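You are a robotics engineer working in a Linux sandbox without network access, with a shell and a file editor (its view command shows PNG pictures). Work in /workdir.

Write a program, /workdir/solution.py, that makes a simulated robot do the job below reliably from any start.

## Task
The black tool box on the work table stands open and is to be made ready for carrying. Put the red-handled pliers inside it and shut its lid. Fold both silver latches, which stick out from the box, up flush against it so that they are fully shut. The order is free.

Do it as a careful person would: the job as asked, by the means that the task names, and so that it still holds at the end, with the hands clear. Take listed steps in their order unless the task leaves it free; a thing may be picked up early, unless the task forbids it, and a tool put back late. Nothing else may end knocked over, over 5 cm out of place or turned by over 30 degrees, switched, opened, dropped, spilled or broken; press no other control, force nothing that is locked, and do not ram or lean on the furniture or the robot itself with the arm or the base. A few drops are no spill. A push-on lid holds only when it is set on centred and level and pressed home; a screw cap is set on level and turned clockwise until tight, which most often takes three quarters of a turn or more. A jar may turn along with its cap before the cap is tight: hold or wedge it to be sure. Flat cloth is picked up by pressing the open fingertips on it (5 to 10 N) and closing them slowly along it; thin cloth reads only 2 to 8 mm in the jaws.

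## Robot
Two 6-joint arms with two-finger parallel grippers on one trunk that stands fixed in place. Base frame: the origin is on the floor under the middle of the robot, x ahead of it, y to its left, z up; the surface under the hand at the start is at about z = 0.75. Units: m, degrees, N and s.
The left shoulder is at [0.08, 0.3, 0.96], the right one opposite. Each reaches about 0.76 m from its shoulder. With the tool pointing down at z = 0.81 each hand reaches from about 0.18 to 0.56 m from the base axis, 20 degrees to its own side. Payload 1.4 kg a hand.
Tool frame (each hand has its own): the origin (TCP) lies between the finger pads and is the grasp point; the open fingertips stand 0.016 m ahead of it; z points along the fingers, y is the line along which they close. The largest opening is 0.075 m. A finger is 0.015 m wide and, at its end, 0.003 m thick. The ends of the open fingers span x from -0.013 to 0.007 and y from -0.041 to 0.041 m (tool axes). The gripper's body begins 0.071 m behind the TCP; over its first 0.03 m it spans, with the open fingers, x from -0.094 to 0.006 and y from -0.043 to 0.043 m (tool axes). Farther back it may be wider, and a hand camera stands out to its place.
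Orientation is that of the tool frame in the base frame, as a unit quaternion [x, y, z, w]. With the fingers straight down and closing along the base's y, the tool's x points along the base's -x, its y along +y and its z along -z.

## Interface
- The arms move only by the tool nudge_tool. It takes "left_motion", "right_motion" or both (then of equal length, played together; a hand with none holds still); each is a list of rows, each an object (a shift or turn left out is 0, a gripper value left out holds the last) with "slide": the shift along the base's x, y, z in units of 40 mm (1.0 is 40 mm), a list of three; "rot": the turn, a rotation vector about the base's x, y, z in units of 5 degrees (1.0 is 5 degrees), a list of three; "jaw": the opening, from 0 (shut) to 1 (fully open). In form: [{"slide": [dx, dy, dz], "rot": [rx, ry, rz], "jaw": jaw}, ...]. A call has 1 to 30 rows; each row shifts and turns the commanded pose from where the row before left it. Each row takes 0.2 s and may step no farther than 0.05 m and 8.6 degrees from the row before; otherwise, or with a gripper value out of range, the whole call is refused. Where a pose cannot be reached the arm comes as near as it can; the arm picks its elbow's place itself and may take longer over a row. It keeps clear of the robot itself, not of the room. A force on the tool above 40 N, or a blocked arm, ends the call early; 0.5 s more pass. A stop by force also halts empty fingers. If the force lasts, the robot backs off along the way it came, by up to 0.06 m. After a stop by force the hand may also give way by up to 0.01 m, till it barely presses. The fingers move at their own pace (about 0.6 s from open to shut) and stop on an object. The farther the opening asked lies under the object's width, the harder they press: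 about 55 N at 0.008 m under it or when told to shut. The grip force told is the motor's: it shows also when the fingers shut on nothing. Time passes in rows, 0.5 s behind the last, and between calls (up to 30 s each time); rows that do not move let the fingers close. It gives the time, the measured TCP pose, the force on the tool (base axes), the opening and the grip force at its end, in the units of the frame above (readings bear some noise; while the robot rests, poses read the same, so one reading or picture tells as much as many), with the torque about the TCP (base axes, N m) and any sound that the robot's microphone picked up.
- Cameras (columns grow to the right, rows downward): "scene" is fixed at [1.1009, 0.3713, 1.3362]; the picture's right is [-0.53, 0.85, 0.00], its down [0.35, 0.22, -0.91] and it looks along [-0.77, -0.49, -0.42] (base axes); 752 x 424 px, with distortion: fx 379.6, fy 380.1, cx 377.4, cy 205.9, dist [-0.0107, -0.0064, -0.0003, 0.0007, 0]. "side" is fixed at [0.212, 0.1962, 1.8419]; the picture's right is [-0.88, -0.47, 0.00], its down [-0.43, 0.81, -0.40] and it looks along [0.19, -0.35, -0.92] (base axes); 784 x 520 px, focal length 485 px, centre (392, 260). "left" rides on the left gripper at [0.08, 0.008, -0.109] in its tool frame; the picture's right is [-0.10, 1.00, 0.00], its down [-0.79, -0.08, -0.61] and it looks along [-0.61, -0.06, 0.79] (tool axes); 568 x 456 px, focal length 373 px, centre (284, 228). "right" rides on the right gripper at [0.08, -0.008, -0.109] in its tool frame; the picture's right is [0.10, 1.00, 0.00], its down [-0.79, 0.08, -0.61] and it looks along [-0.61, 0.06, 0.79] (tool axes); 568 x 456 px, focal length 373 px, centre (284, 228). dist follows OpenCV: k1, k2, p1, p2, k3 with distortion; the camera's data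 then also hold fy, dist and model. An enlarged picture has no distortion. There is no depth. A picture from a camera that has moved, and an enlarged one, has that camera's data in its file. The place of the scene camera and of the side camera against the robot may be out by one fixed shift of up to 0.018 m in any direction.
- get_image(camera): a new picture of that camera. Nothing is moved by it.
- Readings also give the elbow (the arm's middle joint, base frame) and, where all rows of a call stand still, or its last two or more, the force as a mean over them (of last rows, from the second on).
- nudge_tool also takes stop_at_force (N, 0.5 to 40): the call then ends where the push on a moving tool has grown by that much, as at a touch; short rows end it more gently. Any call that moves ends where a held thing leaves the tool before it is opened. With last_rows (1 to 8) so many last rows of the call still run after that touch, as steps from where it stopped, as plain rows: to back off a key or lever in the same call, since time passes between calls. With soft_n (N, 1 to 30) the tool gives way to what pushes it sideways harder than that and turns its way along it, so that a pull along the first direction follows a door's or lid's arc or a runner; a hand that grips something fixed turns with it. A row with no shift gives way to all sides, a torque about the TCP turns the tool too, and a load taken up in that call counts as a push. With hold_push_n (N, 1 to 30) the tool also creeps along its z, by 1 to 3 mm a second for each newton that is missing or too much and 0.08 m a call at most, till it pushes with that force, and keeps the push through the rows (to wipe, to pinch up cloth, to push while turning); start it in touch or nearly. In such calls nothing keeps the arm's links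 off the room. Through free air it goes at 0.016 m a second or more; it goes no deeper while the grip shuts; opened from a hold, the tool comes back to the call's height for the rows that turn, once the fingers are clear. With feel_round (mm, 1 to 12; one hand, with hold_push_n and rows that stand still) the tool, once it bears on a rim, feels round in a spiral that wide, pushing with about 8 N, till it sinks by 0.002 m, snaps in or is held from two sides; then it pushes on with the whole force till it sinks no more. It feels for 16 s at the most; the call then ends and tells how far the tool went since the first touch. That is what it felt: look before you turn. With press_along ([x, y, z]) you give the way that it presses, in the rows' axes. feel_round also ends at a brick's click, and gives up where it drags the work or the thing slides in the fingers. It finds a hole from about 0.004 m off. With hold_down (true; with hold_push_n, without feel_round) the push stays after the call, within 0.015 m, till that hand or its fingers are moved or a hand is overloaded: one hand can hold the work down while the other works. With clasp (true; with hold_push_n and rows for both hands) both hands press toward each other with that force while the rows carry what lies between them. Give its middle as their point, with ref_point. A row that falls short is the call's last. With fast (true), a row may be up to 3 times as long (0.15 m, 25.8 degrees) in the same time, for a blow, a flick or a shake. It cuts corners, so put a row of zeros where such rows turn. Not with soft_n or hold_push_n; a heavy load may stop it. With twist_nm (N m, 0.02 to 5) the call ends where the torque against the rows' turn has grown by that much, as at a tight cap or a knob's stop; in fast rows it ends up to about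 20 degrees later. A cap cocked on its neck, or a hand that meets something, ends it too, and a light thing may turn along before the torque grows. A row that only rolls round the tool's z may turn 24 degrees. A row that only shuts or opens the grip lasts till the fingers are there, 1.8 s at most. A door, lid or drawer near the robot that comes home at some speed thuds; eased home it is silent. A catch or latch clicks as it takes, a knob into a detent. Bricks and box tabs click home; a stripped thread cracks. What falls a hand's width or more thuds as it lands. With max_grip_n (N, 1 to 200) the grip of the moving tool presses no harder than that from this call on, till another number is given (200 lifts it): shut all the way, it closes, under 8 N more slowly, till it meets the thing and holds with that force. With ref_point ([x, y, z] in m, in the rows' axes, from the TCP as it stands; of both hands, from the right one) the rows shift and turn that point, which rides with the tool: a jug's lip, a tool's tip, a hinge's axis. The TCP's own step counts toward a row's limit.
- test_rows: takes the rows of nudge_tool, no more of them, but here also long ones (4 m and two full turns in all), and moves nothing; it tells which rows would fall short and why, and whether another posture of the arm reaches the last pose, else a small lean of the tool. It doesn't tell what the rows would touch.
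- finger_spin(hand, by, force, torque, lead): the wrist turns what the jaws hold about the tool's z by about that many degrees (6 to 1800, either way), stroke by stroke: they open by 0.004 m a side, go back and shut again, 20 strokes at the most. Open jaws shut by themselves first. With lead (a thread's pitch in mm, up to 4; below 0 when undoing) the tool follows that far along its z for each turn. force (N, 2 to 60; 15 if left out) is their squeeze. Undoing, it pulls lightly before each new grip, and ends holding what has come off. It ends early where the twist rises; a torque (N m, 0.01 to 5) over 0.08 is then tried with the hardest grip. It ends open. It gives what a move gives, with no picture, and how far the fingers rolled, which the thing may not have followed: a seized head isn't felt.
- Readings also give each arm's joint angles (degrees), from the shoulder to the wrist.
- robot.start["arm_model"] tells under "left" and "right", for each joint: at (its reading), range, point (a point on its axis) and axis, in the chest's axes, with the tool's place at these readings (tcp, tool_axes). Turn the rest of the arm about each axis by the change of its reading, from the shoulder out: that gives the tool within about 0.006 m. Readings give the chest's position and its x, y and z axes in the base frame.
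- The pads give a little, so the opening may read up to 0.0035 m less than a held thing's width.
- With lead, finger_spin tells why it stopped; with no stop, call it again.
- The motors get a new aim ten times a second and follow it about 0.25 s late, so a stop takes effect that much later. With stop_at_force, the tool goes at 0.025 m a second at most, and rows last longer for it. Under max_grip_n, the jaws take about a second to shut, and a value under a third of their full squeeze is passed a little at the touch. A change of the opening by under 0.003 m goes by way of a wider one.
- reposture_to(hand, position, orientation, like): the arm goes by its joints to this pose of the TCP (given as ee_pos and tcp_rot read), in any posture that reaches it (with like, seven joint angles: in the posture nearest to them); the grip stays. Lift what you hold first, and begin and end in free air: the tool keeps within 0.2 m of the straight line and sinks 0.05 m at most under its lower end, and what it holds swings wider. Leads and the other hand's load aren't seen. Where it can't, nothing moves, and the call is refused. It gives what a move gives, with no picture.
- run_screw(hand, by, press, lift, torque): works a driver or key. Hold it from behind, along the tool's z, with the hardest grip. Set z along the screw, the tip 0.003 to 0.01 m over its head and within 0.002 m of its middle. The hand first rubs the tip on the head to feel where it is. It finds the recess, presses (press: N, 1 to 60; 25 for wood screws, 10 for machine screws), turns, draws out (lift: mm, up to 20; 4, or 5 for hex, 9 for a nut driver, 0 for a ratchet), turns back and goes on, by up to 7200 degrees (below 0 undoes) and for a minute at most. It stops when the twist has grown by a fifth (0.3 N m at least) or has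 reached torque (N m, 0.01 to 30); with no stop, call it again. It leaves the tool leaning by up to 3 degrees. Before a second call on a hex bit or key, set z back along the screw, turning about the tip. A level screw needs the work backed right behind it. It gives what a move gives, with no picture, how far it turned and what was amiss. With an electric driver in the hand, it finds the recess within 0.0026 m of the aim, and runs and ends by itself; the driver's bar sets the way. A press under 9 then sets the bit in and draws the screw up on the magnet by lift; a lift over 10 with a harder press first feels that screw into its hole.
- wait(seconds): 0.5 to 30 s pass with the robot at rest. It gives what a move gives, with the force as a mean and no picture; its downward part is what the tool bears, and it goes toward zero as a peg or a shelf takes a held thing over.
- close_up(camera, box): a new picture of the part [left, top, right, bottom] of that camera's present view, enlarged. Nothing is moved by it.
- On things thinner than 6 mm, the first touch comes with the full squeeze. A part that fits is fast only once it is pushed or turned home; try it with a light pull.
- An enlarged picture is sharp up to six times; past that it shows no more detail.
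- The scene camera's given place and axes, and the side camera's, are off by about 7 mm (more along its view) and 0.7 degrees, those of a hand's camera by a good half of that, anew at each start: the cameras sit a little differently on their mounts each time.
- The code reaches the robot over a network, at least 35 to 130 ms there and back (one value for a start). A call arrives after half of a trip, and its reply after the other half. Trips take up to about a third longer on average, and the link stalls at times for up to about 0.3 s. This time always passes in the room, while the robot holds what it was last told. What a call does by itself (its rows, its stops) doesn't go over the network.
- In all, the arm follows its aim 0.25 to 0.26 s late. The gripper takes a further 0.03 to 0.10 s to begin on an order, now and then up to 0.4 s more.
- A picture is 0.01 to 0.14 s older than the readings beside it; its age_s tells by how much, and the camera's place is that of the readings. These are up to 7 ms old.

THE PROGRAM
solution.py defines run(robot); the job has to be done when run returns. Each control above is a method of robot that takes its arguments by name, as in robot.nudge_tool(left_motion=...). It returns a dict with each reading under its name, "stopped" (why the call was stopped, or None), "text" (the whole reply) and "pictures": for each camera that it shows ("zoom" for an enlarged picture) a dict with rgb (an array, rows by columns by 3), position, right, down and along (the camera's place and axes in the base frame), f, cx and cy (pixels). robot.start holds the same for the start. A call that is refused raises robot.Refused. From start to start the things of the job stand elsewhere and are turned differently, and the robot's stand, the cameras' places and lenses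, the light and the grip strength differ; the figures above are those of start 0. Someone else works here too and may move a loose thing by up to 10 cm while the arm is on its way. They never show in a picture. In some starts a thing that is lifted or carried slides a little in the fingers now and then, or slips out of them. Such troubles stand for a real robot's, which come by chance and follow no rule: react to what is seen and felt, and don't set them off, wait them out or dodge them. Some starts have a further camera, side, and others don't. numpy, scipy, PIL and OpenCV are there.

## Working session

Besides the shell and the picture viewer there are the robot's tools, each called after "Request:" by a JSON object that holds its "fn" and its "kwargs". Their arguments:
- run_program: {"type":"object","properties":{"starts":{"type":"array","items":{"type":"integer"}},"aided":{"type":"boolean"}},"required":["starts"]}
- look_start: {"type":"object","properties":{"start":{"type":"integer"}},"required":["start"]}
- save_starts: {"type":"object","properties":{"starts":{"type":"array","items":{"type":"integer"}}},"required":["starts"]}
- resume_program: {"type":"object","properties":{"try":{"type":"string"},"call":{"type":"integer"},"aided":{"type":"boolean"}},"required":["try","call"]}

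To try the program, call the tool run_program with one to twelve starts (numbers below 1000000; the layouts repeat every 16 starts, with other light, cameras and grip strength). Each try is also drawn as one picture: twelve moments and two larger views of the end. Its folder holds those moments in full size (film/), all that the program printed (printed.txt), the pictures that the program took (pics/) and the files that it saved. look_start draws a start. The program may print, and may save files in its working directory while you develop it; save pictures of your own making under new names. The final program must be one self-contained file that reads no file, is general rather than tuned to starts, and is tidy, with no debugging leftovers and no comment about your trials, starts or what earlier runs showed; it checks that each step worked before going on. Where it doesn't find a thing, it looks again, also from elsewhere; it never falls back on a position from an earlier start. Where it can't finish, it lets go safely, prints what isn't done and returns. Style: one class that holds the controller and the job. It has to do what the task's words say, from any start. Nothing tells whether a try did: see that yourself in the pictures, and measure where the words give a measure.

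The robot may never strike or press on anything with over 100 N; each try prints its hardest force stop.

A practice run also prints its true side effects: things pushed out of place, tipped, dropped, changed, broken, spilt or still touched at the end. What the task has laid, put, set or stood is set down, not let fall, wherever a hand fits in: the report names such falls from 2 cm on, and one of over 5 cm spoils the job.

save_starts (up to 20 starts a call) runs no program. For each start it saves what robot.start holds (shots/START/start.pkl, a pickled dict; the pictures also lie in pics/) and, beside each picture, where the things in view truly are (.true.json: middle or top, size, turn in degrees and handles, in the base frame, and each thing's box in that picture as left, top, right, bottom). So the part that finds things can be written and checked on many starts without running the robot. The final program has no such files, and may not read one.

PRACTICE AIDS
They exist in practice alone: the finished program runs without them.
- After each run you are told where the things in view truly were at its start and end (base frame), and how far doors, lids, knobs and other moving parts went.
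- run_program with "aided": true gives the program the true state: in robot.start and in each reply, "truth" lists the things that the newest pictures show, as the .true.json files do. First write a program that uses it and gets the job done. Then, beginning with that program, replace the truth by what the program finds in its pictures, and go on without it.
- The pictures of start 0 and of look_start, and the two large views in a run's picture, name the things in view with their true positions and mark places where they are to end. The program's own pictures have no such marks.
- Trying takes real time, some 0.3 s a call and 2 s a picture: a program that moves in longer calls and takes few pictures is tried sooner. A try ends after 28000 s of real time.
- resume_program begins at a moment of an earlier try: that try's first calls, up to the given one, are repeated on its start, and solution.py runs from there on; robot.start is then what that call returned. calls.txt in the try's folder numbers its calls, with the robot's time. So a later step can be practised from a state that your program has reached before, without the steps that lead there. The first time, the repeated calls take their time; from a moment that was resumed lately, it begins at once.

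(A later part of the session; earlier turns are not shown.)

```bash
cd /workdir && ls && cat mk.sh && wc main.py && awk 'length>120' main.py | wc -l && grep -n "def \|^class " main.py
```

```text
dev
dump.py
gm.py
main.py
mk.sh
mont.py
pics
runs
shots
solution.py
start0
v
#!/bin/bash
# mk.sh [True|False|expr]  -> dev solution
cd /workdir; (cat main.py; sed "s/@NOSIDE@/${1:-False}/" dev/log.py) > solution.py; python -m pyflakes main.py 2>/dev/null; python -c "import ast;ast.parse(open('solution.py').read())"
 1576 10419 88213 main.py
0
72:def other(side):
76:def turn(axis, degrees):
86:def shift(x=0.0, y=0.0, z=0.0):
94:def to_pose(vector):
102:def to_vector(pose):
107:def about(pose, change):
112:def place(pose, points):
117:def grid(*values):
122:def distances(points, frame, half):
128:def leaning(heading, tilt, lean=0.0):
133:def best_of(plans):
138:def outline(pliers, half=HANDLE + STEEL):
144:def breadth(pliers, along):
150:def middle(pliers):
154:def moved(pliers, change):
158:def likely(match):
162:def sure(match):
166:class ToolBoxPacker:
169:    def __init__(self, robot):
204:    def joints_from(self, side, degrees):
208:    def read_joints(self, side):
211:    def read_pose(self, side):
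216:    def joint_errors(self, side):
219:    def shoulder_error(self, side, state=None):
223:    def joints(self, side):
227:    def tool(self, side):
231:    def links(self, side, joints):
242:    def forward(self, side, joints):
245:    def inverse(self, side, pose, least_bend=0.0):
267:    def joint_room(self, side, joints):
276:    def build_box_model(self):
311:    def part_pose(part, angle):
316:    def part_poses(self, angles):
319:    def edges(self, angles):
326:    def box_from(vector):
331:    def box(self):
335:    def table(self):
341:    def solids(self, angles=None, box=None, floor=0.0):
354:    def balls(self, side, joints, jaw):
366:    def arm_balls(self, side, parked=False):
372:    def clearance(self, side, joints, jaw, solids, touch=(), load=None, parked=False):
401:    def move(self, side, poses, jaw=None, pace=0.03):
420:    def play(self, side, rows, final=True, **options):
440:    def restate_aim(self, side):
454:    def grip(self, side, opening, force=200):
460:    def release(self, side):
463:    def miss(self, side, pose):
467:    def settle(self, side, pose, within=0.002, most=0.02):
477:    def sink(self, side, pose):
486:    def touch_down(self, side, pose, depth, give):
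498:    def travel(self, side, pose, jaw=None, pace=0.04):
503:        def clearances(joints):
532:    def free_hands(self):
535:    def rest_pose(self, side):
540:    def park(self, side):
544:    def back_off(self, side):
562:    def search(self, build, bounds, sides=SIDES, jaw=OPEN, touch=(), angles=None, load=None, least=0.004):
604:    def given_pose(picture):
610:    def take_picture(self, camera):
618:    def camera_pose(self, picture, state=None):
628:    def project(picture, points):
642:    def unblocked(points, eye, solids=((), (), ()), balls=None):
663:    def robot_balls(self):
667:    def viewpoint(self, side, points, groups, near=None, from_above=False):
706:    def edge_maps(picture, reach):
723:    def edge_support(self, picture, views, points, steps, reach):
733:    def edges_in_sight(self, picture, view, angles):
740:    def fit_box(self, picture, view, angles):
764:            def misfit(change):
782:    def guesses_nearby(self, picture, angles):
796:    def guesses_anywhere(self, picture, angles):
827:    def first_covariance(self):
840:    def predict(self, picture, state):
842:        def view(values):
849:    def loosen(self, row, spread):
854:    def box_may_have_slid(self, distance):
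857:    def fuse(self, picture, fit, limit=np.inf):
872:    def observe(self, picture, anywhere=False, lids=()):
905:    def scan_angles(self, part, pictures):
918:    def measure_lid(self, pictures):
929:    def find_box(self, lid_moved=False):
944:    def scout_for_box(self, lids):
956:    def sight_box(self, side, before=None):
971:    def half_pattern(x, y):
973:        def beside(line):
984:    def plane_view(self, picture, plane, x, y):
997:    def match_pliers(self, picture, plane, half):
1020:    def refine_match(self, maps, corner, cell, guess):
1028:        def pliers(values):
1031:        def sample(images, values):
1042:    def spot_pliers(self, picture, near=None, raised=0.0):
1052:    def in_box(self, pliers):
1056:    def inspect_pliers(self, side, pliers, before=None):
1073:    def survey(self):
1097:    def distance_to(self, side, pliers):
1101:    def find_pliers(self):
1103:        def guesses():
1120:    def hold(pitch, lean=0.0, jaw=OPEN):
1125:    def plan_hold(self, side, jaw, places, half=0, ease=None):
1130:        def build(along, pitch, lean, skew, flip, slant_x, slant_y):
1145:    def plan_grasp(self, sides):
1155:    def plan_tugging(self, sides):
1162:    def plan_lifting(self, side, load):
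1166:        def build(x, y, slant_x, slant_y, rearing, swing):
1175:    def plan_setting_down(self, side, load):
1181:        def build(x, y, roll, tilt, lean, slant_x, slant_y, rearing):
1195:    def pick_up(self):
1226:    def seize(self, side, path, jaw):
1257:    def follow_pliers(self, seen, lengthwise=True):
1268:    def note_obstacle(self, side):
1281:    def room_to_grasp(self, poses):
1292:    def tug(self, side):
1310:    def holds(self, side):
1316:    def lying_below(self, side):
1322:    def set_down(self, side):
1340:    def let_go(self, side, pose):
1346:    def stow_pliers(self):
1360:    def lid_stages(self, angles):
1364:    def plan_lowering(self, angle, sides):
1373:        def build(spot, first_skew, last_skew, first_dip, last_dip, flip):
1392:    def plan_drawing(self, angle):
1397:        def build(end, x, first_dip, last_dip, flip):
1407:    def aim_at_box(self, side, path):
1417:    def shut_lid(self):
1439:    def draw_lid(self, side, path):
1448:    def leave_lid(self, side, put_back=False):
1460:    def lower_lid(self, side, path):
1473:    def check_part(self, side, part):
1481:    def plan_folding(self, part):
1486:        def build(heading, tilt, roll):
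1495:    def fold_latch(self, part):
1518:    def get_ready(self):
1526:    def draw_back(self, put_down=False):
1545:    def achieve(self, step, *arguments):
1562:    def run(self):
1575:def run(robot):
```

```bash
cd /workdir && sed -n 1,600p main.py
```

```text
"""Puts the pliers into the tool box, eases its lid shut and folds up both latches.

The box is found by fitting a model of its edges to the pictures. Every fit also tells how far
that camera and its arm are out, so the hands are aimed by where they truly are. Each step picks
the best of many tool paths by reach and clearance, and is checked before the next one begins.
Units are metres and degrees; joint angles and the estimator's state are in radians.
"""
from collections import namedtuple

import cv2
import numpy as np
from numpy.linalg import inv, norm
from scipy.ndimage import map_coordinates
from scipy.optimize import minimize
from scipy.spatial.transform import Rotation

X, Y, Z = range(3)
SIDES = ("left", "right")

# The box. Its frame lies in the middle of its floor: x toward the hinge, y along it, z up.
DEPTH, LENGTH, WALL = 0.1025, 0.2, 0.003  # half depth, half length, wall
BOTTOM, RIM, LID_TOP = -0.004, 0.1185, 0.1745
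HINGE = (0.108, 0.0, 0.1195)
LATCH_PIVOTS = ((-0.1085, 0.11, 0.091), (-0.1085, -0.11, 0.091))
LATCH_PLATE = ((-0.0115, -0.021, -0.002), (-0.0085, 0.021, 0.052))  # from its pivot, when shut
BODY, LID, LEFT_LATCH, RIGHT_LATCH = range(4)
PART_NAMES = ("body", "lid", "left latch", "right latch")
WIDE_OPEN = (0.0, 105.0, 100.0, 100.0)
HANDOVER = 60.0  # a lid that is out of reach is drawn to this angle by one hand, for the other to take
# The fingertips' track (x, z): down in front of a latch, in under it, up, home, and away again.
LATCH_TRACK = ((-0.2, 0.16), (-0.19, 0.05), (-0.135, 0.05), (-0.135, 0.105), (-0.129, 0.121), (-0.113, 0.121),
               (-0.18, 0.16))

# The pliers. Their frame lies in the pivot, x toward the jaws; the lines (x, y) are those of the left half.
HANDLE = ((-0.125, 0.0205), (-0.105, 0.021), (-0.087, 0.021), (-0.067, 0.019), (-0.047, 0.0168), (-0.036, 0.015))
STEEL = ((-0.026, 0.0125), (-0.01, 0.007), (0.0, 0.0), (0.016, -0.006), (0.036, -0.004))
PLIERS_BALANCE = -0.052  # where they are carried
PLIERS_MIDDLE = 0.009  # above what they lie on
DANGLING = ((0, 0, -0.045), (0, 0, -0.085))  # from the tool, should they swing down in the fingers
HELD = 0.05  # the jaws' opening across both handles
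PITCHES = (-30, -15, 0, 15, 30)  # of the tool along the pliers
# Where they are and how far they are spread; how well they matched in a picture, and how much of them showed.
Pliers = namedtuple("Pliers", "pose spread score shown", defaults=(0.0, 0.0, 0.0))

# The robot.
TABLE = 0.75
CLUTTER = 0.09  # the hands travel higher than this above the table
OBSTACLE = (0.05, 0.12, CLUTTER / 2)  # the half size given to a thing that a hand has met there
JOINT_ERRORS = np.radians([1.0, 1.0, 1.5, 3.5, 2.0, 4.0])  # typical, between the read and the true angles
BUMP = 12.0  # newtons; more than the joints' friction shows on the way down
OPEN, PINCH = 0.075, 0.038  # openings of the jaws
UPPER_ARM, FOREARM, FOREARM_CRANK, WRIST = 0.264, 0.2522, 0.2402, 0.074
TOOL_LENGTH, TOOL_CRANK = 0.1663, 0.044
TRUNK = (((-0.06, -0.44, 0.8), (0.17, 0.44, 0.87)), ((-0.05, -0.04, 0.87), (0.04, 0.04, 1.6)))
DOWN = np.diag([-1.0, 1.0, -1.0, 1.0])
FINGERTIP = np.array([(1, 0, 0, 0.003), (0, 1, 0, 0), (0, 0, 1, -0.016), (0, 0, 0, 1)])  # the tool, from its tips
# Balls (x, y, z, radius) in the tool's frame; a finger's y counts from its pad outward.
FINGER_BALLS = np.array([
    (-0.005, 0.001, 0.010, 0.007), (-0.007, 0.003, -0.004, 0.011), (-0.005, 0.006, -0.022, 0.012),
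    (-0.025, 0.005, -0.022, 0.011), (-0.008, 0.012, -0.044, 0.016), (-0.035, 0.012, -0.044, 0.016),
    (-0.060, 0.012, -0.050, 0.014), (-0.082, 0.012, -0.060, 0.013), (-0.008, 0.017, -0.065, 0.016),
    (-0.045, 0.017, -0.065, 0.016)])
HAND_BALLS = np.array(
    [(x, y, -0.075, 0.017) for x in (-0.008, -0.044, -0.08) for y in (-0.034, -0.011, 0.011, 0.034)]
    + [(-0.044, 0, z, 0.033) for z in (-0.1, -0.135, -0.17)] + [(-0.08, 0, -0.095, 0.02)]
    + [(x, 0, -0.12, 0.012) for x in (0.0, 0.025, 0.05)] + [(0.086, 0, -0.117, 0.025)])

# The rows of the estimator's state, six values each: the box's pose, and the errors of the arms and cameras.
ROWS = {"box": 0, "left arm": 1, "right arm": 2, "left": 3, "right": 4, "scene": 5, "side": 6, "shoulders": 7}


def other(side):
    return "left" if side == "right" else "right"


def turn(axis, degrees):
    """Turns about a frame's own axis, as 4 x 4 matrices."""
    angle = np.radians(degrees)
    pose = np.zeros(np.shape(angle) + (4, 4)) + np.eye(4)
    i, j = (axis + 1) % 3, (axis + 2) % 3
    pose[..., i, i] = pose[..., j, j] = np.cos(angle)
    pose[..., j, i], pose[..., i, j] = np.sin(angle), -np.sin(angle)
    return pose


def shift(x=0.0, y=0.0, z=0.0):
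    """Shifts, as 4 x 4 matrices."""
    offset = np.stack(np.broadcast_arrays(x, y, z), -1)
    pose = np.zeros(offset.shape[:-1] + (4, 4)) + np.eye(4)
    pose[..., :3, 3] = offset
    return pose


def to_pose(vector):
    """The pose for a shift and a rotation vector."""
    vector = np.asarray(vector, float)
    pose = shift(vector[..., 0], vector[..., 1], vector[..., 2])
    pose[..., :3, :3] = Rotation.from_rotvec(vector[..., 3:]).as_matrix()
    return pose


def to_vector(pose):
    """The shift and the rotation vector of a pose."""
    return np.r_[pose[:3, 3], Rotation.from_matrix(pose[:3, :3]).as_rotvec()]


def about(pose, change):
    """The change, made about the pose's origin along the base's axes."""
    return shift(*pose[:3, 3]) @ change @ shift(*-pose[:3, 3])


def place(pose, points):
    """Points (n, 3) of a frame in the frame that holds it."""
    return np.asarray(points) @ np.swapaxes(pose[..., :3, :3], -1, -2) + pose[..., None, :3, 3]


def grid(*values):
    """All combinations of the values, each as a column."""
    return [axis.reshape(-1, 1) for axis in np.meshgrid(*(np.asarray(v, float) for v in values))]


def distances(points, frame, half):
    """From points to a cuboid; below zero inside it."""
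    beyond = abs((points - frame[:3, 3]) @ frame[:3, :3]) - half
    return norm(np.maximum(beyond, 0), axis=-1) + np.minimum(beyond.max(-1), 0)


def leaning(heading, tilt, lean=0.0):
    """The tool with its fingers down, tilted forward by tilt and sideways by lean."""
    return turn(Z, heading) @ turn(X, lean) @ turn(Y, -np.asarray(tilt)) @ DOWN


def best_of(plans):
    """The plan with the highest merit, or None."""
    return max(filter(None, plans), key=lambda plan: plan[0], default=None)


def outline(pliers, half=HANDLE + STEEL):
    """Points (x, y) of the pliers' left half and their twins on the right, in the frame that holds the pliers."""
    left = np.c_[half, np.zeros(len(half))] @ turn(Z, pliers.spread / 2)[:3, :3]
    return place(pliers.pose, np.vstack([left, left * (1, -1, 1)]))


def breadth(pliers, along):
    """Across both halves, at that place along them."""
    x, y = np.transpose(HANDLE + STEEL)
    return 2 * (np.interp(along, x, abs(y)) + abs(along) * np.tan(np.radians(pliers.spread / 2))) + 0.012


def middle(pliers):
    return place(pliers.pose, [(PLIERS_BALANCE, 0, 0)])[0]


def moved(pliers, change):
    return pliers._replace(pose=change @ pliers.pose)


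def likely(match):
    return match.score > 0.56 and match.shown > 0.2


def sure(match):
    return match.score > 0.68 and match.shown > 0.85


class ToolBoxPacker:
    """The controller and the job. A step that cannot go on raises RuntimeError."""

    def __init__(self, robot):
        self.robot = robot
        self.reading = start = robot.start
        self.rng = np.random.default_rng(0)
        self.fixed_cameras = [name for name in ("side", "scene") if name in start["pictures"]]
        self.shoulder, self.joint_sign, self.joint_range = {}, {}, {}
        for side in SIDES:
            model = start["arm_model"][side]
            points, axes = np.array(model["point"]) + start["chest position"], np.array(model["axis"])
            self.shoulder[side] = np.r_[points[0, :2], points[1, 2]]
            self.joint_sign[side] = np.sign([axes[0, Z], 1, 1, 1, -axes[5, X], -axes[6, Z]])
            self.joint_range[side] = np.sort([self.joints_from(side, end) for end in np.transpose(model["range"])], 0)
        self.aim = {side: self.read_pose(side) for side in SIDES}
        self.trim = {side: np.zeros(3) for side in SIDES}
        self.jaw = {side: OPEN for side in SIDES}
        self.adrift = set()  # the hands whose commanded pose is known only roughly since a stop
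        self.load = {side: None for side in SIDES}  # the pliers, in the frame of the tool that holds them
        self.pliers = None  # where they were last known to lie
        self.obstacles = []  # the frames of things met beside them; x points into each
        self.way_up = None  # the path on which they were lifted
        self.drawn = {}  # for a hand that holds the lid, the path on which it has drawn it
        self.ease = {}  # each hand's merit in setting them down, by PITCHES
        self.lenses = {side: dict(start["pictures"][side]) for side in SIDES}
        self.lens_mounts = {side: inv(self.aim[side]) @ self.given_pose(self.lenses[side]) for side in SIDES}

        self.state = np.zeros((len(ROWS), 6))
        self.state[0, Z] = TABLE + 0.01
        self.covariance = self.first_covariance()
        self.last_look = {side: self.read_joints(side) for side in SIDES}
        self.box_found = False
        self.angles = np.array(WIDE_OPEN)
        self.build_box_model()

    # ------------------------------------------------------------------ kinematics

    def joints_from(self, side, degrees):
        """Heading, shoulder, elbow, wrist pitch, wrist swing and roll from the seven readings."""
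        return np.radians(np.delete(degrees, 2) - [0, 0, 0, 0, 90, 0]) * self.joint_sign[side]

    def read_joints(self, side):
        return self.joints_from(side, self.reading[side + "_joint angles"])

    def read_pose(self, side):
        pose = shift(*self.reading[side + "_ee_pos"])
        pose[:3, :3] = Rotation.from_quat(self.reading[side + "_tcp_rot"]).as_matrix()
        return pose

    def joint_errors(self, side):
        return self.state[ROWS[side + " arm"]]

    def shoulder_error(self, side, state=None):
        """The shift of a whole arm against its readings."""
        return (self.state if state is None else state)[ROWS["shoulders"]].reshape(2, 3)[SIDES.index(side)]

    def joints(self, side):
        """The joints' true angles."""
        return self.inverse(side, shift(*self.shoulder_error(side)) @ self.read_pose(side))[0] + self.joint_errors(side)

    def tool(self, side):
        """The tool's true pose."""
        return self.forward(side, self.joints(side))

    def links(self, side, joints):
        """The frames of the upper arm, the forearm, the wrist and the tool; z runs along each."""
        q = np.moveaxis(np.degrees(joints), -1, 0)
        crank = np.degrees(FOREARM_CRANK)
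        shoulder = self.shoulder[side] + self.shoulder_error(side)
        upper = shift(*shoulder) @ turn(Z, q[0]) @ shift(x=0.02) @ turn(Y, q[1])
        fore = upper @ shift(z=UPPER_ARM) @ turn(Y, q[2] - crank)
        wrist = fore @ shift(z=FOREARM) @ turn(Y, q[3] + crank)
        tool = wrist @ shift(z=WRIST) @ turn(X, q[4]) @ turn(Z, q[5]) @ shift(TOOL_CRANK, 0, TOOL_LENGTH)
        return upper, fore, wrist, tool

    def forward(self, side, joints):
        return self.links(side, joints)[-1]

    def inverse(self, side, pose, least_bend=0.0):
        """The joint angles for tool poses, and the degrees left to the nearest joint limit.

        The arm falls short of poses for which its elbow would bend by less than least_bend degrees.
        """
        x, z = pose[..., :3, X], pose[..., :3, Z]
        centre = pose[..., :3, 3] - TOOL_LENGTH * z - TOOL_CRANK * x - self.shoulder[side] - self.shoulder_error(side)
        heading = np.arctan2(centre[..., Y], centre[..., X])
        cos, sin = np.cos(heading), np.sin(heading)
        swing = np.arcsin(np.clip(z[..., X] * sin - z[..., Y] * cos, -1, 1))
        pitch = (np.arctan2(z[..., X] * cos + z[..., Y] * sin, z[..., Z]) + 0.6) % (2 * np.pi) - 0.6
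        out = np.hypot(centre[..., X], centre[..., Y]) - 0.02 - WRIST * np.sin(pitch)
        up = centre[..., Z] - WRIST * np.cos(pitch)
        straightness = (out**2 + up**2 - UPPER_ARM**2 - FOREARM**2) / (2 * UPPER_ARM * FOREARM)
        bend = np.arccos(np.clip(straightness, -1, np.cos(np.radians(least_bend))))
        shoulder = np.arctan2(out, up) - np.arctan2(FOREARM * np.sin(bend), UPPER_ARM + FOREARM * np.cos(bend))
        elbow = bend + FOREARM_CRANK
        unrolled = np.stack([np.cos(pitch) * cos, np.cos(pitch) * sin, -np.sin(pitch)], -1)
        roll = np.arctan2((x * np.cross(z, unrolled)).sum(-1), (x * unrolled).sum(-1))
        joints = np.stack([heading, shoulder, elbow, pitch - shoulder - elbow, swing, roll], -1)
        return joints, self.joint_room(side, joints)

    def joint_room(self, side, joints):
        """Degrees to the nearest limit, by the true and by the read angles; a straight elbow is one."""
        low, high = self.joint_range[side]
        errors = self.joint_errors(side)
        room = np.minimum(joints - low - np.maximum(errors, 0), high - joints + np.minimum(errors, 0)).min(-1)
        return np.degrees(np.minimum(room, joints[..., 2] - FOREARM_CRANK - np.radians(14)))

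    # ------------------------------------------------------------------ the box and the room

    def build_box_model(self):
        """Sets up the box's solids and points along its edges, each in the frame of the shut box."""
        solids, edges = [], []
        for part, closed, rim in ((BODY, BOTTOM, RIM), (LID, LID_TOP, RIM + 0.001)):
            inner = closed + (-BOTTOM if part == BODY else -WALL)
            name = PART_NAMES[part]
            solids.append((part, "floor" if part == BODY else name, (-DEPTH, -LENGTH, closed), (DEPTH, LENGTH, inner)))
            for s in (-1, 1):
                solids.append((part, name, (s * DEPTH, -LENGTH, closed), (s * (DEPTH - WALL), LENGTH, rim)))
                solids.append((part, "lid side" if part == LID else name,
                               (-DEPTH, s * LENGTH, closed), (DEPTH, s * (LENGTH - WALL), rim)))
            for inset, far in ((0.0, closed), (WALL, inner)):
                corners = np.array([(-1, -1), (-1, 1), (1, 1), (1, -1)]) * (DEPTH - inset, LENGTH - inset)
                for a, b in zip(corners, np.roll(corners, 1, 0)):
                    edges += [(part, (*a, rim), (*b, rim)), (part, (*a, far), (*b, far)), (part, (*a, rim), (*a, far))]
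        solids.append((LID, "handle", (-0.008, -0.075, LID_TOP + 0.022), (0.008, 0.075, LID_TOP + 0.038)))
        for part, pivot in zip((LEFT_LATCH, RIGHT_LATCH), LATCH_PIVOTS):
            low, high = np.add(LATCH_PLATE, pivot)
            solids.append((part, PART_NAMES[part], low, high))
            x = (low[X] + high[X]) / 2
            corners = [(x, low[Y], low[Z]), (x, low[Y], high[Z]), (x, high[Y], high[Z]), (x, high[Y], low[Z])]
            edges += [(part, a, b) for a, b in zip(corners, corners[1:])]
< truncated lines 298-343 >
...K + (((-2, -2, 0), (2, 2, self.table + floor)),), (1, 0, 2))
        frames, halves, names = shift(*((low + high) / 2).T), (high - low) / 2, np.array(["trunk", "trunk", "table"])
        for frame in self.obstacles:
            frames, halves = np.vstack([frames, [frame]]), np.vstack([halves, OBSTACLE])
            names = np.r_[names, ["obstacle"]]
        if box is None and not self.box_found:
            return frames, halves, names
        parts = self.part_poses(self.angles if angles is None else angles)[self.solid_part]
        placed = (self.box if box is None else box) @ parts @ self.solid_frame
        return np.vstack([frames, placed]), np.vstack([halves, self.solid_half]), np.r_[names, self.solid_name]

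    def balls(self, side, joints, jaw):
        """Balls that cover an arm: those of the fingers, the hand, the forearm and the upper arm."""
        upper, fore, wrist, tool = self.links(side, joints)
        finger = FINGER_BALLS + (0, jaw / 2, 0, 0)
        groups = (
            (tool, np.vstack([finger, finger * (1, -1, 1, 1)])),
            (tool, HAND_BALLS),
            (wrist, np.array([(0, 0, 0, 0.044), (-0.04, 0, WRIST, 0.04), (-0.068, 0, WRIST, 0.04)])),
            (fore, np.array([(-0.055 * (1 - s), 0, s * FOREARM, 0.038) for s in (0.2, 0.4, 0.6, 0.8)])),
            (upper, np.array([(0, 0, s * UPPER_ARM, 0.045) for s in (-0.15, 0, 0.2, 0.4, 0.6, 0.8, 1)])))
        return [(place(frame, balls[:, :3]), balls[:, 3]) for frame, balls in groups]

    def arm_balls(self, side, parked=False):
        """The centres and radii of all balls of an arm, where it is or where it is parked."""
        joints = self.inverse(side, self.rest_pose(side))[0] if parked else self.joints(side)
        centres, radii = zip(*self.balls(side, joints, self.reading[side + "_grip_width"]))
        return np.vstack(centres), np.concatenate(radii)

    def clearance(self, side, joints, jaw, solids, touch=(), load=None, parked=False):
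        """The least distance of the arm from the solids, from itself and from the other arm (as it is, or parked).

        The fingers and the pliers in them (load) may touch the solids named in touch.
        """
        frames, halves, names = solids
        fingers, hand, wrist, fore, upper = self.balls(side, joints, jaw)
        soft = [fingers]
        if load is not None:
            tool = self.forward(side, joints)
            points = np.concatenate([place(tool, outline(load)), tool[..., None, :3, 3] + DANGLING], -2)
            soft.append((points, np.full(points.shape[-2], 0.014)))
        other_arm = self.arm_balls(other(side), parked)
        least = np.full(joints.shape[:-1], np.inf)
        for groups, skipped in ((soft, touch), ([hand, wrist, fore], ())):
            centres = np.concatenate([group[0] for group in groups], -2)
            radii = np.concatenate([group[1] for group in groups])
            for frame, half, name in zip(frames, halves, names):
                if name not in skipped:
                    least = np.minimum(least, (distances(centres, frame, half) - radii).min(-1))
        pairs = [(group, upper) for group in (*soft, hand)]
        pairs += [(group, other_arm) for group in (*soft, hand, wrist, fore)]
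        for (a, radii_a), (b, radii_b) in pairs:
            squares = (a**2).sum(-1)[..., None] + (b**2).sum(-1)[..., None, :] - 2 * a @ np.swapaxes(b, -1, -2)
            least = np.minimum(least, (np.sqrt(np.maximum(squares, 0)) - radii_a[:, None] - radii_b).min((-1, -2)))
        return least

    # ------------------------------------------------------------------ moving

    def move(self, side, poses, jaw=None, pace=0.03):
        """Takes the tool through true poses in straight lines, pace metres a row at most.

        The elbow is kept bent, since an outstretched arm reads its own friction as a large force.
        """
        self.jaw[side] = self.jaw[side] if jaw is None else jaw
        joints = self.inverse(side, np.reshape(poses, (-1, 4, 4)))[0] - self.joint_errors(side)
        joints = self.inverse(side, shift(*self.trim[side]) @ self.forward(side, joints), least_bend=18)[0]
        rows = []
        for goal in shift(*-self.shoulder_error(side)) @ self.forward(side, joints):
            slide = goal[:3, 3] - self.aim[side][:3, 3]
            rotation = np.degrees(to_vector(goal @ inv(self.aim[side]))[3:])
            count = int(max(norm(slide) / pace, norm(rotation) / min(7.0, 400 * pace))) + 1
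            rows += [{"slide": (slide / count / 0.04).tolist(), "rot": (rotation / count / 5).tolist(),
                      "jaw": float(self.jaw[side] / OPEN)}] * count
            self.aim[side] = goal
        for first in range(0, len(rows), 30):
            self.play(side, rows[first:first + 30], final=first + 30 >= len(rows))

    def play(self, side, rows, final=True, **options):
        """Sends one call. If it is stopped, the commanded pose starts anew from about where the tool is.

        An outstretched arm that merely hangs below the end of its move is reported as blocked; that is no mishap.
        """
        try:
            self.reading = self.robot.nudge_tool(**{side + "_motion": rows}, **options)
            trouble = self.reading["stopped"] or ("out of reach" in self.reading["text"] and "a pose is out of reach")
        except self.robot.Refused as refusal:
            trouble = f"a move was refused ({refusal})"
        if trouble:
            sagging = (final and "blocked" in trouble and f"row {len(rows)} " in trouble
                       and self.read_pose(side)[Z, 3] < self.aim[side][Z, 3]
                       and norm(self.reading[side + "_force"]) < BUMP)
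            self.aim[side] = self.read_pose(side)
            self.adrift.add(side)
            if not sagging:
                self.trim[side] = np.zeros(3)
                raise RuntimeError(f"{side} hand: {trouble}")

    def restate_aim(self, side):
        """Commands the aim outright, in free air, so that the next rows count from a known pose."""
        position, orientation = self.aim[side][:3, 3], Rotation.from_matrix(self.aim[side][:3, :3]).as_quat()
        try:
            self.reading = self.robot.reposture_to(hand=side, position=position.tolist(),
                                                   orientation=orientation.tolist(),
                                                   like=self.reading[side + "_joint angles"])
        except self.robot.Refused:
            return
        if self.reading["stopped"]:
            self.aim[side] = self.read_pose(side)
        else:
            self.adrift.remove(side)

    def grip(self, side, opening, force=200):
        """Opens or shuts the fingers and returns the width that they reach."""
        self.jaw[side] = opening
        self.play(side, [{"jaw": float(opening / OPEN)}] * 4, max_grip_n=force)
        return self.reading[side + "_grip_width"]

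    def release(self, side):
        self.grip(side, min(OPEN, self.reading[side + "_grip_width"] + 0.018))

    def miss(self, side, pose):
        """From the tool to where it should be."""
        return pose[:3, 3] - self.tool(side)[:3, 3]

    def settle(self, side, pose, within=0.002, most=0.02):
        """Offsets the commands till the soft arm has come to the pose; the offset stays."""
        for _ in range(4):
            miss = self.miss(side, pose)
            if norm(miss) < within:
                return
            self.trim[side] = self.trim[side] + 0.8 * miss
            self.trim[side] *= min(1.0, most / norm(self.trim[side]))
            self.move(side, pose, pace=0.01)

    def sink(self, side, pose):
        """Goes down to the pose in short steps; False if the hand comes to bear on something first."""
        way = self.miss(side, pose)
        for rest in np.linspace(1, 0, int(norm(way) / 0.014) + 2)[1:]:
            self.move(side, shift(*(-rest * way)) @ pose, pace=0.015)
            if self.reading[side + "_force"][Z] > BUMP:
                return False
        return True

    def touch_down(self, side, pose, depth, give):
        """Lowers the command from the pose, by depth at most, till the tool bears hard or stays behind by give."""
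        lowest, moving = self.tool(side)[Z, 3], 0.0
        for sunk in np.arange(0.004, depth, 0.004):
            if self.reading[side + "_force"][Z] > BUMP:
                return
            self.move(side, shift(z=-sunk) @ pose, pace=0.01)
            if self.tool(side)[Z, 3] < lowest - 0.0015:
                lowest, moving = self.tool(side)[Z, 3], sunk
            elif sunk - moving > give:
                return

    def travel(self, side, pose, jaw=None, pace=0.04):
        """Goes through free air, above the things on the table, by way of other postures if need be."""
        jaw = self.jaw[side] if jaw is None else jaw
        ends, widest = np.array([self.joints(side), self.inverse(side, pose)[0]]), max(jaw, self.jaw[side])

        def clearances(joints):
            return np.stack([self.clearance(side, joints, widest, self.solids(floor=floor), load=self.load[side])
                             for floor in (0.0, CLUTTER)], -1)

        end_gaps, thirds = clearances(ends), np.linspace(*ends, 4)
        for spread, count in ((0, 1), (8, 40), (16, 80), (30, 160), (45, 320), (25, 640)):
            corners = np.tile(thirds, (count, 1, 1))
            scatter = self.rng.normal(size=(count, 1, 6)) + 0.5 * self.rng.normal(size=(count, 2, 6))
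            corners[:, 1:3] += np.radians(spread) * scatter * (0.7, 1, 1, 1, 0.7, 0.7)
            corners = corners[(self.joint_room(side, corners[:, 1:3]) > (5 if spread else 0)).all(1)]
            routes = np.concatenate([np.linspace(corners[:, k], corners[:, k + 1], 9, axis=1)[:, 1:]
                                     for k in range(3)], 1)
            away = norm(routes[:, :, None, :4] - ends[:, :4], axis=-1, keepdims=True)
            needed = np.minimum((end_gaps + 0.04 * away).min(2), 0.035) - 0.004
            gaps = clearances(routes)
            cost = norm(np.diff(corners, axis=1), axis=-1).sum(1) + 100 * np.maximum(0.05 - gaps, 0).mean((1, 2))
            cost[(gaps < needed).any((1, 2))] = np.inf
            if np.isfinite(cost).any():
                best = corners[np.argmin(cost)]
                steps = [np.linspace(a, b, int(abs(b - a).max() / np.radians(5)) + 2)[1:]
                         for a, b in zip(best, best[1:])]
                self.trim[side] = np.zeros(3)
                self.move(side, self.forward(side, np.vstack(steps)), jaw, pace)
                if side in self.adrift and self.load[side] is None:
                    self.restate_aim(side)
                return
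        raise RuntimeError(f"{side} hand: no clear way through the air")

    @property
    def free_hands(self):
        return [side for side in SIDES if side not in self.drawn]

    def rest_pose(self, side):
        """Close to the shoulder and off to the hand's own side."""
        heading = 35 if side == "left" else -35
        return shift(*self.shoulder[side]) @ turn(Z, heading) @ shift(0.27, 0, 0.05) @ leaning(0, 15)

    def park(self, side):
        if side in self.free_hands and norm(self.miss(side, self.rest_pose(side))) > 0.02:
            self.travel(side, self.rest_pose(side))

    def back_off(self, side):
        """Draws the hand out of a tight place in short straight moves."""
        self.trim[side] = np.zeros(3)
        ways = np.array(grid(*[(-1, 0, 1)] * 3))[..., 0].T
        for _ in range(6):
            tool, joints = self.tool(side), self.joints(side)
            free = self.clearance(side, joints, self.jaw[side], self.solids(floor=CLUTTER), load=self.load[side])
            if free > 0.015:
                return
            steps = np.vstack([ways[ways.any(1) & (ways[:, Z] >= 0)], -tool[:3, Z]])
            steps = steps / norm(steps, axis=1)[:, None]
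            reach = steps[:, None] * np.linspace(0.01, 0.04, 4)[:, None]
            paths = shift(*np.moveaxis(reach, -1, 0)) @ tool
            joints, room = self.inverse(side, paths)
            gaps = self.clearance(side, joints, self.jaw[side], self.solids(), load=self.load[side])
            merit = np.minimum(gaps, 0.03).mean(1) + 0.006 * (steps[:, Z] - steps @ tool[:3, Z]) - (room.min(1) < 1)
            self.move(side, paths[np.argmax(merit)], pace=0.012)

    def search(self, build, bounds, sides=SIDES, jaw=OPEN, touch=(), angles=None, load=None, least=0.004):
        """Breeds the tool path with the most joint room and clearance for its cost: (merit, side, path) or None.

        build turns columns of values within bounds into paths and their costs.
        touch (as a list) and angles may differ from one pose of the paths to the next.
        The other arm is taken to be parked; one that holds the lid, from the third pose on.
        """
        low, high = np.transpose(bounds)
        plans = []
        for side in sides:
            values = self.rng.uniform(low, high, (15000, len(low)))
            parents, merits = values[:0], np.zeros(0)
            for generation in range(16):
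                paths, cost = build(*values.T[..., None])
                joints, room = self.inverse(side, paths)
                outward = np.degrees(joints[..., 0].mean(1)) * (1 if side == "left" else -1)
                room = np.min([room.min(1), 60 - outward, 55 - np.degrees(abs(np.diff(joints, axis=1)).max((1, 2)))], 0)
                merit = np.minimum(room, 14) / 14 - 0.3 * np.maximum(5 - room, 0) - cost[:, 0] + 1.5
                if generation:
                    kept = np.flatnonzero(merit > merits[-1])[:200]
                elif room.max() > -10:
                    kept = np.argsort(-np.minimum(room, 6), kind="stable")[:1200]
                else:
                    break
                gap = np.min([self.clearance(side, joints[kept, k], jaw,
                                             self.solids(None if angles is None else angles[k]),
                                             touch[k] if isinstance(touch, list) else touch, load,
                                             parked=k > 1 or other(side) in self.free_hands)
                              for k in range(paths.shape[1])], 0)
                merit[kept] -= 75 * np.maximum(0.02 - gap, 0) + 200 * np.maximum(least + 0.002 - gap, 0)
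                plans += [(merit[i], side, paths[i]) for i in kept[(room[kept] > 4) & (gap > least)]]
                parents, merits = np.vstack([parents, values[kept]]), np.r_[merits, merit[kept]]
                fittest = np.argsort(-merits)[:20]
                parents, merits = parents[fittest], merits[fittest]
                a, b, c = self.rng.choice(parents, (3, 800))
                scatter = 0.1 * 0.75**generation * (high - low) * self.rng.normal(size=a.shape)
                values = np.clip(a + self.rng.uniform(0, 0.8, (len(a), 1)) * (b - c) + scatter, low, high)
        return best_of(plans)
```

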